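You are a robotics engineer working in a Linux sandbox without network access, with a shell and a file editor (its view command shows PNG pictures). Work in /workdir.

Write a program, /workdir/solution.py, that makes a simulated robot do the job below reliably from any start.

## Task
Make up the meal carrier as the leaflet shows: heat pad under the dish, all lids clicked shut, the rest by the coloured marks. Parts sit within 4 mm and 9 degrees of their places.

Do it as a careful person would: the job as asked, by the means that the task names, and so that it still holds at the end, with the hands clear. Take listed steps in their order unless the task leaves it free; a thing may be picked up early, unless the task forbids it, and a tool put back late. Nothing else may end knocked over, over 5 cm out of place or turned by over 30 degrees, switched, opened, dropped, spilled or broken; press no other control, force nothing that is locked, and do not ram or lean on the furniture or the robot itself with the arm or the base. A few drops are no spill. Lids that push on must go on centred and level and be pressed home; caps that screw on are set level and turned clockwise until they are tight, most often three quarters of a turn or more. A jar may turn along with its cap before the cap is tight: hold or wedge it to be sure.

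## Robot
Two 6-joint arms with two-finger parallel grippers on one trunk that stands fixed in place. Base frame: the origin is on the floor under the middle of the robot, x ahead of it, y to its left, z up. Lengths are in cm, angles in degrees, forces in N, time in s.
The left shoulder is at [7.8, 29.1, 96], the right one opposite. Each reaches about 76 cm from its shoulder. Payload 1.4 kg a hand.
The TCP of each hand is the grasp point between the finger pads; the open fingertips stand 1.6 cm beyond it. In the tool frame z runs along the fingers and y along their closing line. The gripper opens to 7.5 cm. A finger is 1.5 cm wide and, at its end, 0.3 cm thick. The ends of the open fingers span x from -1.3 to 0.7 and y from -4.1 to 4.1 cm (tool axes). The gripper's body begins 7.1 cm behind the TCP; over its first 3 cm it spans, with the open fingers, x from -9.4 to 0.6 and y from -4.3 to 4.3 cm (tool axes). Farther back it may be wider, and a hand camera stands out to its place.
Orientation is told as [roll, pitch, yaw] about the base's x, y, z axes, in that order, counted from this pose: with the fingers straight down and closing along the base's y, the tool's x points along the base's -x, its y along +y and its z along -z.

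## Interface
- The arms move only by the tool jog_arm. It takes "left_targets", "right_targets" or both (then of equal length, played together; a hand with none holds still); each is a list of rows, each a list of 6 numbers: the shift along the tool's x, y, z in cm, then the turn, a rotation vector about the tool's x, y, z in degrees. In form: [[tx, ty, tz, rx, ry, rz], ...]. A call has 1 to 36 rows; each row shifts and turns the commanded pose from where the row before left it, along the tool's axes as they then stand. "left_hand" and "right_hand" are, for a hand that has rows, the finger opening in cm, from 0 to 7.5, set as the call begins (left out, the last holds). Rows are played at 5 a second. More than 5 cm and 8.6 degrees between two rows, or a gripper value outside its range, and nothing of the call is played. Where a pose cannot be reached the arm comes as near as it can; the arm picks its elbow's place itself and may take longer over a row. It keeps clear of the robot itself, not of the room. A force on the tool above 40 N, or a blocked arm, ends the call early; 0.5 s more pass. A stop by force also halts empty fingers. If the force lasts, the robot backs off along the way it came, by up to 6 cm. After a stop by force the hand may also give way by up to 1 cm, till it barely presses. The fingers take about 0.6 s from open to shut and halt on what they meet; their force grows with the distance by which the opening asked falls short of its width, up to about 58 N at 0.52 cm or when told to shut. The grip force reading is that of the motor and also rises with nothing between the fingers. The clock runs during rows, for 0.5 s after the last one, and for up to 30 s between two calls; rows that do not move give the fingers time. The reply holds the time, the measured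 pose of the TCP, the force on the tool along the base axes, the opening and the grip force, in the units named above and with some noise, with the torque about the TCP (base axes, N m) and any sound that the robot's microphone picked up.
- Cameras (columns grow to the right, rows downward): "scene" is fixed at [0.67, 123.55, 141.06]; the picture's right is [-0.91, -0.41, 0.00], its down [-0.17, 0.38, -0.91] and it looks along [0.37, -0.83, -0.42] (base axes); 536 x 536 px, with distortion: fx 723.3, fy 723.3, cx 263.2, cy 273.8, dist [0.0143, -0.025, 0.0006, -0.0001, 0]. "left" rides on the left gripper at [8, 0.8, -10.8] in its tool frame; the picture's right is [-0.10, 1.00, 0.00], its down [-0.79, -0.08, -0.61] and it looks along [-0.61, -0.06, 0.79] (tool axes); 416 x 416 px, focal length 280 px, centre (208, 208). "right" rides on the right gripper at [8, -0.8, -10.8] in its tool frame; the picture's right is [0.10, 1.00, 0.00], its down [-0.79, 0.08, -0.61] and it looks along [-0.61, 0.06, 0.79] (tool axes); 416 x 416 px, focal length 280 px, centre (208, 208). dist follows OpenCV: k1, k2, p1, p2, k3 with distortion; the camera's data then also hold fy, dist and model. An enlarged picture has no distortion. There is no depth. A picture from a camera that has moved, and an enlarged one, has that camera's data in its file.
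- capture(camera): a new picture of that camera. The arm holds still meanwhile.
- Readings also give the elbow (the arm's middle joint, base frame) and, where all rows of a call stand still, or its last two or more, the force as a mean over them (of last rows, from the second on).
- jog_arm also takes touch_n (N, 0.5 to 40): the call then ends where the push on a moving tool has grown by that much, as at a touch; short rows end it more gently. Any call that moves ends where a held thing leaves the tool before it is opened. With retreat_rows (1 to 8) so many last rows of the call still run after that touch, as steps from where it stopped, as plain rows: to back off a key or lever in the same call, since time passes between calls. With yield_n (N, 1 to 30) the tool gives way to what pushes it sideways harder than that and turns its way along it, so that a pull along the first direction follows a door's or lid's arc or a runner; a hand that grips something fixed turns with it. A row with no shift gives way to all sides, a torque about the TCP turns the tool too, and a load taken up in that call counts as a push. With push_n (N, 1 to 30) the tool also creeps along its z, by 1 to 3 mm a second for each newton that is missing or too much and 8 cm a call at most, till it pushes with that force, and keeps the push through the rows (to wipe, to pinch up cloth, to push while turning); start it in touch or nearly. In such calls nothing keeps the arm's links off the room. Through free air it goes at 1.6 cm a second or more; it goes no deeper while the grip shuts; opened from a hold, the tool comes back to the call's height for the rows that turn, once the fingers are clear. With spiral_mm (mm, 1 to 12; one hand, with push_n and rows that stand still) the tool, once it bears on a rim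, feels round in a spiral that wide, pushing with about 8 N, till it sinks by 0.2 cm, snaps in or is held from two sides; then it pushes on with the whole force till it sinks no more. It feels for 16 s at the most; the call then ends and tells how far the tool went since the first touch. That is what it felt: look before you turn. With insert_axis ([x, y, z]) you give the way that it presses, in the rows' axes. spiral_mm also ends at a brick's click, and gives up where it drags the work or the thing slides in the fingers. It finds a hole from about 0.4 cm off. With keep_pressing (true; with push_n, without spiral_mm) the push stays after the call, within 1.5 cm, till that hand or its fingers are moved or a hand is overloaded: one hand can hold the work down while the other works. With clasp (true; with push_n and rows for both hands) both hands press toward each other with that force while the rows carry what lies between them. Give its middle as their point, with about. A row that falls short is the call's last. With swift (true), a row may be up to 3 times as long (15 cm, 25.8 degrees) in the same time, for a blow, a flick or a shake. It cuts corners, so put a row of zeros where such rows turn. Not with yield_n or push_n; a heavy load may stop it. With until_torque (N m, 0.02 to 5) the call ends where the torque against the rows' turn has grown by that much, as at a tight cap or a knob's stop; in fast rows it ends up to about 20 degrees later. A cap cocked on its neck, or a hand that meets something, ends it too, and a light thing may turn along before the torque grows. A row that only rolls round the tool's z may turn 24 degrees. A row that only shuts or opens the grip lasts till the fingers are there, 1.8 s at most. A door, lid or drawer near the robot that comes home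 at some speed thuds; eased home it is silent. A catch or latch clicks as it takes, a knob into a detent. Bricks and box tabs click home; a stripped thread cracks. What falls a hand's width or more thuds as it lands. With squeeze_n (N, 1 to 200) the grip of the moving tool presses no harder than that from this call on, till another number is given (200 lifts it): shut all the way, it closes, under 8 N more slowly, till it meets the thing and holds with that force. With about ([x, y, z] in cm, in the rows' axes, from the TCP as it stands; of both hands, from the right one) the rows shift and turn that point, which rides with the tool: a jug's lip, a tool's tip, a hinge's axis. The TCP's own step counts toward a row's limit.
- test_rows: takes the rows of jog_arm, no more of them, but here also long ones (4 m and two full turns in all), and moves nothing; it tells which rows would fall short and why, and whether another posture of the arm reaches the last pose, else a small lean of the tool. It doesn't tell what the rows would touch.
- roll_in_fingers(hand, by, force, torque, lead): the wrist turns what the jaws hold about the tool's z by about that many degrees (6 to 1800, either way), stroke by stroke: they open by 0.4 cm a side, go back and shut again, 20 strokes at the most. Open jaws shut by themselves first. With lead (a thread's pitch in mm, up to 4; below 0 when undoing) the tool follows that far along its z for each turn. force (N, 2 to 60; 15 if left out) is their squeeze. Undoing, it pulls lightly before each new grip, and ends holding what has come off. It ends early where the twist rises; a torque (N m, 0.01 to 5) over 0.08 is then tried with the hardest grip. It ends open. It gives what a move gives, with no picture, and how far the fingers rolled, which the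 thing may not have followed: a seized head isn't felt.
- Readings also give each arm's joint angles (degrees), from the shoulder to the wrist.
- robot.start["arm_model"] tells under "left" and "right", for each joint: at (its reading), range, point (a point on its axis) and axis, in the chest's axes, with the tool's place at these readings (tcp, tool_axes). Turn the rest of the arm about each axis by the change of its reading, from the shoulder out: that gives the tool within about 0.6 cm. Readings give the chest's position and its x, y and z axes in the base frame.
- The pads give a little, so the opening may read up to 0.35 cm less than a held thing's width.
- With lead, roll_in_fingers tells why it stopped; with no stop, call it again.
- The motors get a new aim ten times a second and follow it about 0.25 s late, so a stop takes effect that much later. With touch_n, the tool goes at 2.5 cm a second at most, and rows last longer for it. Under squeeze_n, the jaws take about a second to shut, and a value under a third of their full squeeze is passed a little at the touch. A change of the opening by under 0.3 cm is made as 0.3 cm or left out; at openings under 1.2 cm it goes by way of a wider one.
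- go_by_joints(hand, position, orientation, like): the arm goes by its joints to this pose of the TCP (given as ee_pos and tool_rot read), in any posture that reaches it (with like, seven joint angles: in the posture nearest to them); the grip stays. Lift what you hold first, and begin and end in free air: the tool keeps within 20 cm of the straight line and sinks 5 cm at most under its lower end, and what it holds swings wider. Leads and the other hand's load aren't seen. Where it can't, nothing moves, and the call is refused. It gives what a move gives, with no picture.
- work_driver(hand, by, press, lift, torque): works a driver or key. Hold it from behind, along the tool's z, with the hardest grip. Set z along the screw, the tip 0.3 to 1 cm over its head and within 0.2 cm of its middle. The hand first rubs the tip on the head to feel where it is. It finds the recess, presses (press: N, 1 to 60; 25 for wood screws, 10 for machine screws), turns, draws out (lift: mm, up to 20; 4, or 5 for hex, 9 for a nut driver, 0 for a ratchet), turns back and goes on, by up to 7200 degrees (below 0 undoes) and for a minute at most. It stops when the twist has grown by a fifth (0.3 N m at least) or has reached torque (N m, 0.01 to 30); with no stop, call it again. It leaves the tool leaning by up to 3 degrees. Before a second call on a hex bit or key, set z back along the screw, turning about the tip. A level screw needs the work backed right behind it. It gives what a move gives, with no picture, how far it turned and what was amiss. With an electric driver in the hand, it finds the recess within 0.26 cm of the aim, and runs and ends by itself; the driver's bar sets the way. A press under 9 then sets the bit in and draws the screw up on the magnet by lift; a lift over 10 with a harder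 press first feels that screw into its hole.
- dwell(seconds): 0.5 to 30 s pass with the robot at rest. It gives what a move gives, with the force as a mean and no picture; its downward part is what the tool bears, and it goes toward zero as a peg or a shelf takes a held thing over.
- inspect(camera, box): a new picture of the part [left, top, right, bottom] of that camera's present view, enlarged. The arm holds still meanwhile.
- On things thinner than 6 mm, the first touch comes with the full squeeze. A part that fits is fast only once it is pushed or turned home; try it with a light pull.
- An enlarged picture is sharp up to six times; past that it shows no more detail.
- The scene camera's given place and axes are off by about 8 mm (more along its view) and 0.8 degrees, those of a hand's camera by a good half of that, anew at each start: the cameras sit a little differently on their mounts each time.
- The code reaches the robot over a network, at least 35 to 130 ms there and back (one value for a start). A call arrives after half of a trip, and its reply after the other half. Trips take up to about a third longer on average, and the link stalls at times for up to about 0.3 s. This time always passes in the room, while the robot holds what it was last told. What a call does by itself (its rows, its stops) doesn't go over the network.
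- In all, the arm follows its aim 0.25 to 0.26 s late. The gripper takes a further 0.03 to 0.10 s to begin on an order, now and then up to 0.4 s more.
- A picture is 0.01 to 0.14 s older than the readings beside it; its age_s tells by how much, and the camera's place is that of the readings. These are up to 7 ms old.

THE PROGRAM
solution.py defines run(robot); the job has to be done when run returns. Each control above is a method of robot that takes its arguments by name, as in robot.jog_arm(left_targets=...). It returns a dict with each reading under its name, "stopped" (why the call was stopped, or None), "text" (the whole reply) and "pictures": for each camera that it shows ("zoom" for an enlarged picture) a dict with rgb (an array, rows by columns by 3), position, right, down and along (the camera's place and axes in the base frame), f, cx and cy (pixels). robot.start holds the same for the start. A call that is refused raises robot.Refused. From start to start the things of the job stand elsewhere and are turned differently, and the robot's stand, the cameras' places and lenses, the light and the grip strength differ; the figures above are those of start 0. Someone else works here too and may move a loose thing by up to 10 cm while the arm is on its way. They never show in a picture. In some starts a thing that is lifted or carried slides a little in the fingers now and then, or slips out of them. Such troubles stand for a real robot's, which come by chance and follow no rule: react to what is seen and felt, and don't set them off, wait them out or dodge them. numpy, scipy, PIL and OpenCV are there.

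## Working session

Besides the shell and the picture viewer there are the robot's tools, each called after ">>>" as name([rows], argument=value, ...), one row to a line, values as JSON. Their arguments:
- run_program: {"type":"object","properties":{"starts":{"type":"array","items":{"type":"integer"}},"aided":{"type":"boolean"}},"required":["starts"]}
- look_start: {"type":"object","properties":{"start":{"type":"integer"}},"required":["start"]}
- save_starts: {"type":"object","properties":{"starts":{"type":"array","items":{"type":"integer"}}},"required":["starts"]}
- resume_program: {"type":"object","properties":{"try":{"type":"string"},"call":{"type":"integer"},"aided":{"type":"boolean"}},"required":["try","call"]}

Start 0 reads:
time_s: 0.0
left_ee_pos: [29.21, 16.14, 101.09]
left_tool_rot: [-1.1, 0.0, -0.5]
left_ft_force: [-0.1, 0.2, -0.2]
left_torque: [-0.02, -0.03, 0.01]
left_grip_width: 7.5
left_finger_force: 0.1
left_joint angles: [26.2, 8.0, 0.0, 89.0, 82.5, 89.0, 25.7]
left_elbow: [11.1, 27.5, 122.1]
right_ee_pos: [27.45, -44.52, 98.25]
right_tool_rot: [0.5, 0.4, -0.6]
right_ft_force: [1.1, 0.8, -0.1]
right_torque: [0.01, 0.01, 0.0]
right_grip_width: 7.5
right_finger_force: 0.0
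right_joint angles: [-29.6, 5.8, 0.0, 98.0, 76.8, 89.7, -29.0]
right_elbow: [10.11, -32.31, 122.3]
chest position: [0.0, -0.02, 96.01]
chest axes: [[1.0, 0.0, 0.0], [0.0, 1.0, 0.0], [0.0, 0.0, 1.0]]
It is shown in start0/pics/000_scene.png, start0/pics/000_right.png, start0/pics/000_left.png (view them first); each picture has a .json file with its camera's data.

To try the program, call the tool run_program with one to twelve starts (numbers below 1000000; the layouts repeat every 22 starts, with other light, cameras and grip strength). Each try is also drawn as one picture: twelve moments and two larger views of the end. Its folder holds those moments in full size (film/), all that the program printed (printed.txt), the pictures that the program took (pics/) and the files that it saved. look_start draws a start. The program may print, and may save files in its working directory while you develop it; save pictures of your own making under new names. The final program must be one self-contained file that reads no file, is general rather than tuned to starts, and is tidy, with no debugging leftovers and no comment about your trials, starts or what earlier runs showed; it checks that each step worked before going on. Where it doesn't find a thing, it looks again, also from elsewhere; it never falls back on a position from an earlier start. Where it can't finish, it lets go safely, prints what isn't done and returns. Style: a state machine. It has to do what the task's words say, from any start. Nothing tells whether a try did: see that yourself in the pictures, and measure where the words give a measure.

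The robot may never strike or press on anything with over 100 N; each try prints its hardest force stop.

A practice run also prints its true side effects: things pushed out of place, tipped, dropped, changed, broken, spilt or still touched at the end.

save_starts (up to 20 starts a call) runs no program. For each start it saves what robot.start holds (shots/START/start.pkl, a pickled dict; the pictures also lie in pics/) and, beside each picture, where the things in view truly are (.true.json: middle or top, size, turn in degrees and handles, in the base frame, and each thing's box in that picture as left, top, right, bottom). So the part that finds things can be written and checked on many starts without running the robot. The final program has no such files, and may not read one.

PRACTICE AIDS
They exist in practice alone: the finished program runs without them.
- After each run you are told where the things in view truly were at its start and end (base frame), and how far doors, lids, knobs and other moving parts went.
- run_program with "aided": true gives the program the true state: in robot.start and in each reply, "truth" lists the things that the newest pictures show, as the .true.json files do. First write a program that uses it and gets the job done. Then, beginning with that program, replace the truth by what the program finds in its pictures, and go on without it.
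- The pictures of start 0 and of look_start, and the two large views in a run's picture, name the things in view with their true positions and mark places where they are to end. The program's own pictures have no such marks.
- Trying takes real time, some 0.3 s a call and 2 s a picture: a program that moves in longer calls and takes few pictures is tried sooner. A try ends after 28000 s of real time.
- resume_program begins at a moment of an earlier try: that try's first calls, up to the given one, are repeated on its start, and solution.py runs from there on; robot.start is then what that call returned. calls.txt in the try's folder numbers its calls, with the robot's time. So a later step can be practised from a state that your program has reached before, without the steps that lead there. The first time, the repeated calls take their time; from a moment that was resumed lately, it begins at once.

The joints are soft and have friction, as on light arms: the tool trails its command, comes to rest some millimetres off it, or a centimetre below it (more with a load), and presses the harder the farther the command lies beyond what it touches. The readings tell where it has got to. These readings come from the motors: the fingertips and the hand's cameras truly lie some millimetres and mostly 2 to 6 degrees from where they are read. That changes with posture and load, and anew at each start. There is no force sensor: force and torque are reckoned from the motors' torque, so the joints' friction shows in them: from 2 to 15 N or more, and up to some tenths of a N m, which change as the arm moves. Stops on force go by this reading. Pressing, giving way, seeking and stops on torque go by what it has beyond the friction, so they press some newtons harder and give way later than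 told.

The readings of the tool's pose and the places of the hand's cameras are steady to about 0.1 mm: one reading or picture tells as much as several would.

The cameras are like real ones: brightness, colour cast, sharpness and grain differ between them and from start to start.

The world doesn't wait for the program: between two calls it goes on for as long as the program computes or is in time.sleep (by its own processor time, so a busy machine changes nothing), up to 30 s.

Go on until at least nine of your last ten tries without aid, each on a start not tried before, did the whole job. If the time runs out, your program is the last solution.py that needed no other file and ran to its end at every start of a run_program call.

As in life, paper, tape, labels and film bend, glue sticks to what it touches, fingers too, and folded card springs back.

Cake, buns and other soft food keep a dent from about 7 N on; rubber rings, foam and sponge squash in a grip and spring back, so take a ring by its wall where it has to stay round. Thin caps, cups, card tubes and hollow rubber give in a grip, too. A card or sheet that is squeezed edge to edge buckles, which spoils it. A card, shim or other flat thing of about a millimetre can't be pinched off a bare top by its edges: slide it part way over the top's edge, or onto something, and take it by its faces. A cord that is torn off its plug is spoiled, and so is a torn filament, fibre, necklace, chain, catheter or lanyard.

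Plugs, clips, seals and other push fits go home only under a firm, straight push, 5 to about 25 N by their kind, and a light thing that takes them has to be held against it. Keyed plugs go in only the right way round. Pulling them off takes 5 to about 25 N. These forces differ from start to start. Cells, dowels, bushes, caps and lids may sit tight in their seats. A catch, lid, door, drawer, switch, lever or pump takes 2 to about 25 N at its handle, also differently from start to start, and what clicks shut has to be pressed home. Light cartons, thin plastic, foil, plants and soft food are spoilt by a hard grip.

```bash
cd /workdir; ls -laR . | head -50; cat start0/pics/*.json; nproc; free -g; python3 -V
```

```text
.:
total 16
drwxr-xr-x  4 agent agent 4096 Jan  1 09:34 .
drwxr-xr-x 22 root  root  4096 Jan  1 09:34 ..
drwxr-xr-x  2 agent agent 4096 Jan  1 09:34 pics
drwxr-xr-x  3 agent agent 4096 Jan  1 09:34 start0

./pics:
total 8
drwxr-xr-x 2 agent agent 4096 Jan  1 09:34 .
drwxr-xr-x 4 agent agent 4096 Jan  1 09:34 ..

./start0:
total 12
drwxr-xr-x 3 agent agent 4096 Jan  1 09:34 .
drwxr-xr-x 4 agent agent 4096 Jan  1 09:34 ..
drwxr-xr-x 2 agent agent 4096 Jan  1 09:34 pics

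./start0/pics:
total 944
drwxr-xr-x 2 agent agent   4096 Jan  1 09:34 .
drwxr-xr-x 3 agent agent   4096 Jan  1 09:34 ..
-rw-r--r-- 1 agent agent    198 Jan  1  1970 000_left.json
-rw-r--r-- 1 agent agent 281247 Jan  1  1970 000_left.png
-rw-r--r-- 1 agent agent    195 Jan  1  1970 000_right.json
-rw-r--r-- 1 agent agent 208434 Jan  1  1970 000_right.png
-rw-r--r-- 1 agent agent    275 Jan  1  1970 000_scene.json
-rw-r--r-- 1 agent agent 454501 Jan  1  1970 000_scene.png
{"position": [21.25, 17.21, 111.93], "right": [0.1058, 0.9943, -0.0174], "down": [0.7863, -0.0729, 0.6136], "along": [0.6088, -0.0785, -0.7895], "f": 279.6, "cx": 208.0, "cy": 208.0, "age_s": 0.028}{"position": [19.55, -45.3, 108.94], "right": [-0.0873, 0.9961, 0.0113], "down": [0.7916, 0.0624, 0.6079], "along": [0.6048, 0.062, -0.7939], "f": 279.6, "cx": 208.0, "cy": 208.0, "age_s": 0.037}{"position": [0.67, 123.55, 141.06], "right": [-0.9113, -0.4117, 0.0], "down": [-0.1732, 0.3834, -0.9072], "along": [0.3735, -0.8267, -0.4207], "f": 723.3, "cx": 263.2, "cy": 273.8, "fy": 723.3, "dist": [0.0143, -0.025, 0.0006, -0.0001, 0], "model": "radial", "age_s": 0.028}2
               total        used        free      shared  buff/cache   available
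Mem:               3           0           3           0           0           3
Swap:              0           0           0
Python 3.13.15
```

View /workdir/start0/pics/000_scene.png

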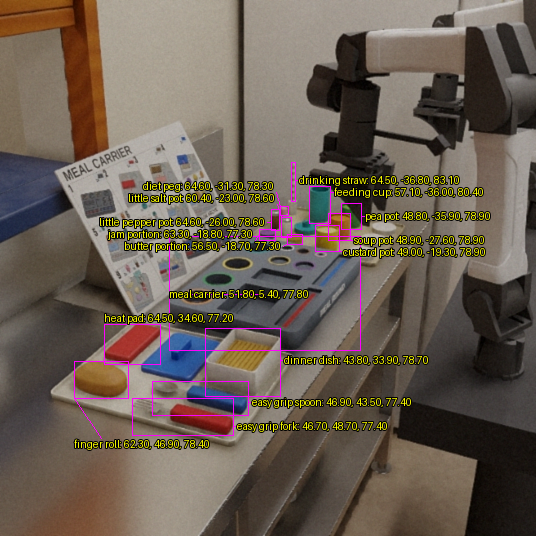

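View /workdir/start0/pics/000_right.png

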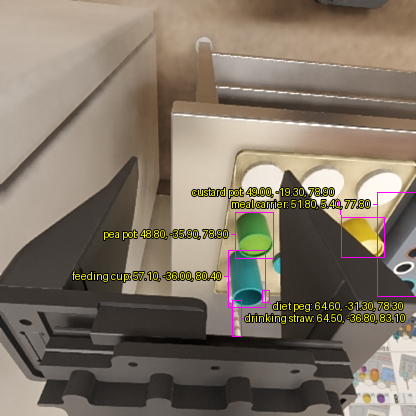

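View /workdir/start0/pics/000_left.png

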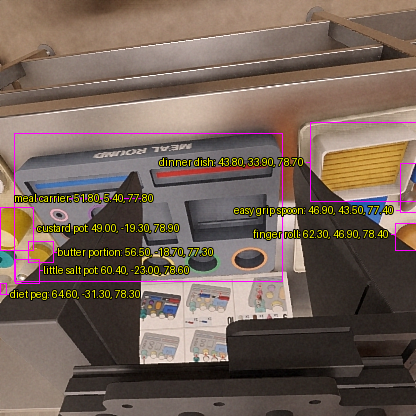

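>>> save_starts(starts=[0,1,2,3,4,5,6,7,8,9,10,11,12,13,14,15,16,17,18,19])

```text
shots/0: start.pkl, pics/000_scene.true.json, pics/000_right.true.json, pics/000_left.true.json
shots/1: start.pkl, pics/000_scene.true.json, pics/000_right.true.json, pics/000_left.true.json
shots/2: start.pkl, pics/000_scene.true.json, pics/000_right.true.json, pics/000_left.true.json
shots/3: start.pkl, pics/000_scene.true.json, pics/000_right.true.json, pics/000_left.true.json
shots/4: start.pkl, pics/000_scene.true.json, pics/000_right.true.json, pics/000_left.true.json
shots/5: start.pkl, pics/000_scene.true.json, pics/000_right.true.json, pics/000_left.true.json
shots/6: start.pkl, pics/000_scene.true.json, pics/000_right.true.json, pics/000_left.true.json
shots/7: start.pkl, pics/000_scene.true.json, pics/000_right.true.json, pics/000_left.true.json
shots/8: start.pkl, pics/000_scene.true.json, pics/000_right.true.json, pics/000_left.true.json
shots/9: start.pkl, pics/000_scene.true.json, pics/000_right.true.json, pics/000_left.true.json
shots/10: start.pkl, pics/000_scene.true.json, pics/000_right.true.json, pics/000_left.true.json
shots/11: start.pkl, pics/000_scene.true.json, pics/000_right.true.json, pics/000_left.true.json
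shots/12: start.pkl, pics/000_scene.true.json, pics/000_right.true.json, pics/000_left.true.json
shots/13: start.pkl, pics/000_scene.true.json, pics/000_right.true.json, pics/000_left.true.json
shots/14: start.pkl, pics/000_scene.true.json, pics/000_right.true.json, pics/000_left.true.json
shots/15: start.pkl, pics/000_scene.true.json, pics/000_right.true.json, pics/000_left.true.json
shots/16: start.pkl, pics/000_scene.true.json, pics/000_right.true.json, pics/000_left.true.json
shots/17: start.pkl, pics/000_scene.true.json, pics/000_right.true.json, pics/000_left.true.json
shots/18: start.pkl, pics/000_scene.true.json, pics/000_right.true.json, pics/000_left.true.json
shots/19: start.pkl, pics/000_scene.true.json, pics/000_right.true.json, pics/000_left.true.json
```

```bash
cd /workdir; ls -R shots | head -30; ls pics | head; cat shots/0/*/*scene.true.json shots/0/*scene.true.json 2>/dev/null
```

```text
shots:
0
1
10
11
12
13
14
15
16
17
18
19
2
3
4
5
6
7
8
9

shots/0:
pics
start.pkl

shots/0/pics:
000_left.json
000_left.png
000_left.true.json
{"time_s": 0.0, "things": [{"name": "meal carrier", "centre": [51.8, 5.4, 77.8], "size": [36.0, 26.0, 3.6], "yaw": -91.0, "tilt": 0, "foot_top_z": [76.0, 79.6], "box": [169, 236, 360, 350]}, {"name": "heat pad", "centre": [64.5, 34.6, 77.2], "size": [10.8, 5.0, 1.6], "yaw": -88.0, "tilt": 0, "foot_top_z": [76.4, 78.0], "box": [104, 324, 160, 364]}, {"name": "dinner dish", "centre": [43.8, 33.9, 78.7], "size": [11.5, 8.5, 4.6], "yaw": -88.0, "tilt": 0, "foot_top_z": [76.4, 81.0], "box": [205, 328, 280, 396]}, {"name": "finger roll", "centre": [62.3, 46.9, 78.4], "size": [5.0, 8.5, 4.0], "yaw": -88.0, "tilt": 0, "foot_top_z": [76.4, 80.4], "box": [74, 361, 128, 398]}, {"name": "easy grip fork", "centre": [46.7, 48.7, 77.4], "size":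 [15.6, 2.4, 2.0], "yaw": 2.0, "tilt": 0, "foot_top_z": [76.4, 78.4], "box": [132, 398, 233, 435]}, {"name": "easy grip spoon", "centre": [46.9, 43.5, 77.4], "size": [15.6, 2.6, 2.0], "yaw": 2.0, "tilt": 0, "foot_top_z": [76.4, 78.4], "box": [152, 381, 248, 415]}, {"name": "soup pot", "centre": [48.9, -27.6, 78.9], "size": [5.0, 5.0, 5.0], "yaw": -91.0, "tilt": 0, "foot_top_z": [76.4, 81.4], "box": [328, 213, 350, 240]}, {"name": "pea pot", "centre": [48.8, -35.9, 78.9], "size": [5.0, 5.0, 5.0], "yaw": -91.0, "tilt": 0, "foot_top_z": [76.4, 81.4], "box": [341, 203, 361, 229]}, {"name": "custard pot", "centre": [49.0, -19.3, 78.9], "size": [5.0, 5.0, 5.0], "yaw": -91.0, "tilt": 0, "foot_top_z": [76.4, 81.4], "box": [315, 225, 339, 251]}, {"name": "feeding cup", "centre": [57.1, -36.0, 80.4], "size": [5.0, 5.0, 8.0], "yaw": -91.0, "tilt": 0, "foot_top_z": [76.4, 84.4], "box": [309, 186, 330, 223]}, {"name": "drinking straw", "centre": [64.5, -36.8, 83.1], "size": [0.8, 0.8, 13.5], "yaw": -91.0, "tilt": 0, "foot_top_z": [76.4, 89.9], "box": [291, 162, 295, 201]}, {"name": "butter portion", "centre": [56.5, -18.7, 77.3], "size": [3.6, 3.6, 1.9], "yaw": -91.0, "tilt": 0, "foot_top_z": [76.4, 78.3], "box": [287, 234, 302, 244]}, {"name": "jam portion", "centre": [63.3, -18.8, 77.3], "size": [3.6, 3.6, 1.9], "yaw": -91.0, "tilt": 0, "foot_top_z": [76.4, 78.3], "box": [259, 229, 275, 240]}, {"name": "little salt pot", "centre": [60.4, -23.0, 78.6], "size": [2.2, 2.2, 4.5], "yaw": -91.0, "tilt": 0, "foot_top_z": [76.4, 80.9], "box": [281, 217, 291, 237]}, {"name": "little pepper pot", "centre": [64.6, -26.0, 78.6], "size": [2.2, 2.2, 4.5], "yaw": -91.0, "tilt": 0, "foot_top_z": [76.4, 80.9], "box": [271, 209, 279, 230]}, {"name": "diet peg", "centre": [64.6, -31.3, 78.3], "size":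 [1.8, 1.8, 3.4], "yaw": -91.0, "tilt": 0, "foot_top_z": [76.6, 80.0], "box": [280, 206, 288, 215]}]}
```

```bash
cd /workdir; python3 -c "
import pickle,numpy as np
s=pickle.load(open('shots/0/start.pkl','rb'))
def show(d,ind=0):
    for k,v in d.items():
        if isinstance(v,dict): print(' '*ind+k); show(v,ind+2)
        elif isinstance(v,np.ndarray): print(' '*ind,k,v.shape,v.dtype)
        else: print(' '*ind,k,repr(v)[:1500])
show(s)
"
python3 -c "
from PIL import Image
W=Image.new('RGB',(536*4,536*3))
for i in range(12):
    W.paste(Image.open(f'/workdir/shots/{i}/pics/000_scene.png'),((i%4)*536,(i//4)*536))
W.save('/workdir/pics/m1.png')
"; pip list 2>/dev/null; which gcc g++ cc
```

```text
 stopped None
 text 'time_s: 0.0\nleft_ee_pos: [29.21, 16.14, 101.09]\nleft_tool_rot: [-1.1, 0.0, -0.5]\nleft_ft_force: [-0.1, 0.2, -0.2]\nleft_torque: [-0.02, -0.03, 0.01]\nleft_grip_width: 7.5\nleft_finger_force: 0.1\nleft_joint angles: [26.2, 8.0, 0.0, 89.0, 82.5, 89.0, 25.7]\nleft_elbow: [11.1, 27.5, 122.1]\nright_ee_pos: [27.45, -44.52, 98.25]\nright_tool_rot: [0.5, 0.4, -0.6]\nright_ft_force: [1.1, 0.8, -0.1]\nright_torque: [0.01, 0.01, 0.0]\nright_grip_width: 7.5\nright_finger_force: 0.0\nright_joint angles: [-29.6, 5.8, 0.0, 98.0, 76.8, 89.7, -29.0]\nright_elbow: [10.11, -32.31, 122.3]\nchest position: [0.0, -0.02, 96.01]\nchest axes: [[1.0, 0.0, 0.0], [0.0, 1.0, 0.0], [0.0, 0.0, 1.0]]'
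 time_s 0.0
 left_ee_pos [29.21, 16.14, 101.09]
 left_tool_rot [-1.1, 0.0, -0.5]
 left_ft_force [-0.1, 0.2, -0.2]
 left_torque [-0.02, -0.03, 0.01]
 left_grip_width 7.5
 left_finger_force 0.1
 left_joint angles [26.2, 8.0, 0.0, 89.0, 82.5, 89.0, 25.7]
 left_elbow [11.1, 27.5, 122.1]
 right_ee_pos [27.45, -44.52, 98.25]
 right_tool_rot [0.5, 0.4, -0.6]
 right_ft_force [1.1, 0.8, -0.1]
 right_torque [0.01, 0.01, 0.0]
 right_grip_width 7.5
 right_finger_force 0.0
 right_joint angles [-29.6, 5.8, 0.0, 98.0, 76.8, 89.7, -29.0]
 right_elbow [10.11, -32.31, 122.3]
 chest position [0.0, -0.02, 96.01]
 chest axes [[1.0, 0.0, 0.0], [0.0, 1.0, 0.0], [0.0, 0.0, 1.0]]
pictures
  scene
     position (3,) float64
     right (3,) float64
     down (3,) float64
     along (3,) float64
     f 723.3
     cx 263.2
     cy 273.8
     fy 723.3
     dist (5,) float64
     model 'radial'
     age_s 0.028
     rgb (536, 536, 3) uint8
  right
     position (3,) float64
     right (3,) float64
     down (3,) float64
     along (3,) float64
     f 279.6
     cx 208.0
     cy 208.0
     age_s 0.037
     rgb (416, 416, 3) uint8
  left
     position (3,) float64
     right (3,) float64
     down (3,) float64
     along (3,) float64
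     f 279.6
     cx 208.0
     cy 208.0
     age_s 0.028
     rgb (416, 416, 3) uint8
arm_model
  left
     at [26.23, 7.95, 0.0, 89.04, 82.53, 89.03, 25.74]
     range [[-148.0, 173.0], [-88.0, 118.0], [0.0, 0.0], [2.0, 175.0], [-88.0, 88.0], [2.0, 178.0], [-118.0, 118.0]]
     point [[6.0, 30.0, -4.09], [7.79, 29.11, 0.0], [7.79, 29.11, 0.0], [11.07, 27.5, 26.15], [33.54, 16.43, 29.12], [37.14, 14.66, 21.75], [33.6, 16.34, 18.19]]
     axis [[0.0, 0.0, -1.0], [0.4419, 0.8971, 0.0], [0.0, 0.0, 0.0], [0.4419, 0.8971, 0.0], [0.4419, 0.8971, 0.0], [0.897, -0.4419, 0.0084], [-0.0001, 0.0189, 0.9998]]
     slides [False, False, False, False, False, False, False]
     tcp [29.2, 16.13, 5.09]
     tool_axes [[-1.0, 0.0086, -0.0003], [0.0086, 0.9998, -0.0189], [0.0001, -0.0189, -0.9998]]
  right
     at [-29.57, 5.84, 0.0, 97.95, 76.78, 89.71, -28.96]
     range [[-148.0, 173.0], [-88.0, 118.0], [0.0, 0.0], [2.0, 175.0], [-88.0, 88.0], [2.0, 178.0], [-118.0, 118.0]]
     point [[6.0, -30.0, -4.09], [7.74, -30.98, 0.0], [7.74, -30.98, 0.0], [10.08, -32.31, 26.26], [32.02, -44.76, 26.25], [35.39, -46.67, 18.81], [31.93, -44.69, 15.32]]
     axis [[0.0, 0.0, 1.0], [0.4935, 0.8698, 0.0], [0.0, 0.0, 0.0], [0.4935, 0.8698, 0.0], [0.4935, 0.8698, 0.0], [-0.8697, 0.4934, 0.01], [-0.0062, 0.0093, -0.9999]]
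     slides [False, False, False, False, False, False, False]
     tcp [27.45, -44.52, 2.25]
     tool_axes [[-0.9999, 0.0107, 0.0063], [0.0107, 0.9999, 0.0093], [-0.0062, 0.0093, -0.9999]]which: no gcc in (/usr/local/sbin:/usr/local/bin:/usr/sbin:/usr/bin:/sbin:/bin)
which: no g++ in (/usr/local/sbin:/usr/local/bin:/usr/sbin:/usr/bin:/sbin:/bin)
which: no cc in (/usr/local/sbin:/usr/local/bin:/usr/sbin:/usr/bin:/sbin:/bin)
```

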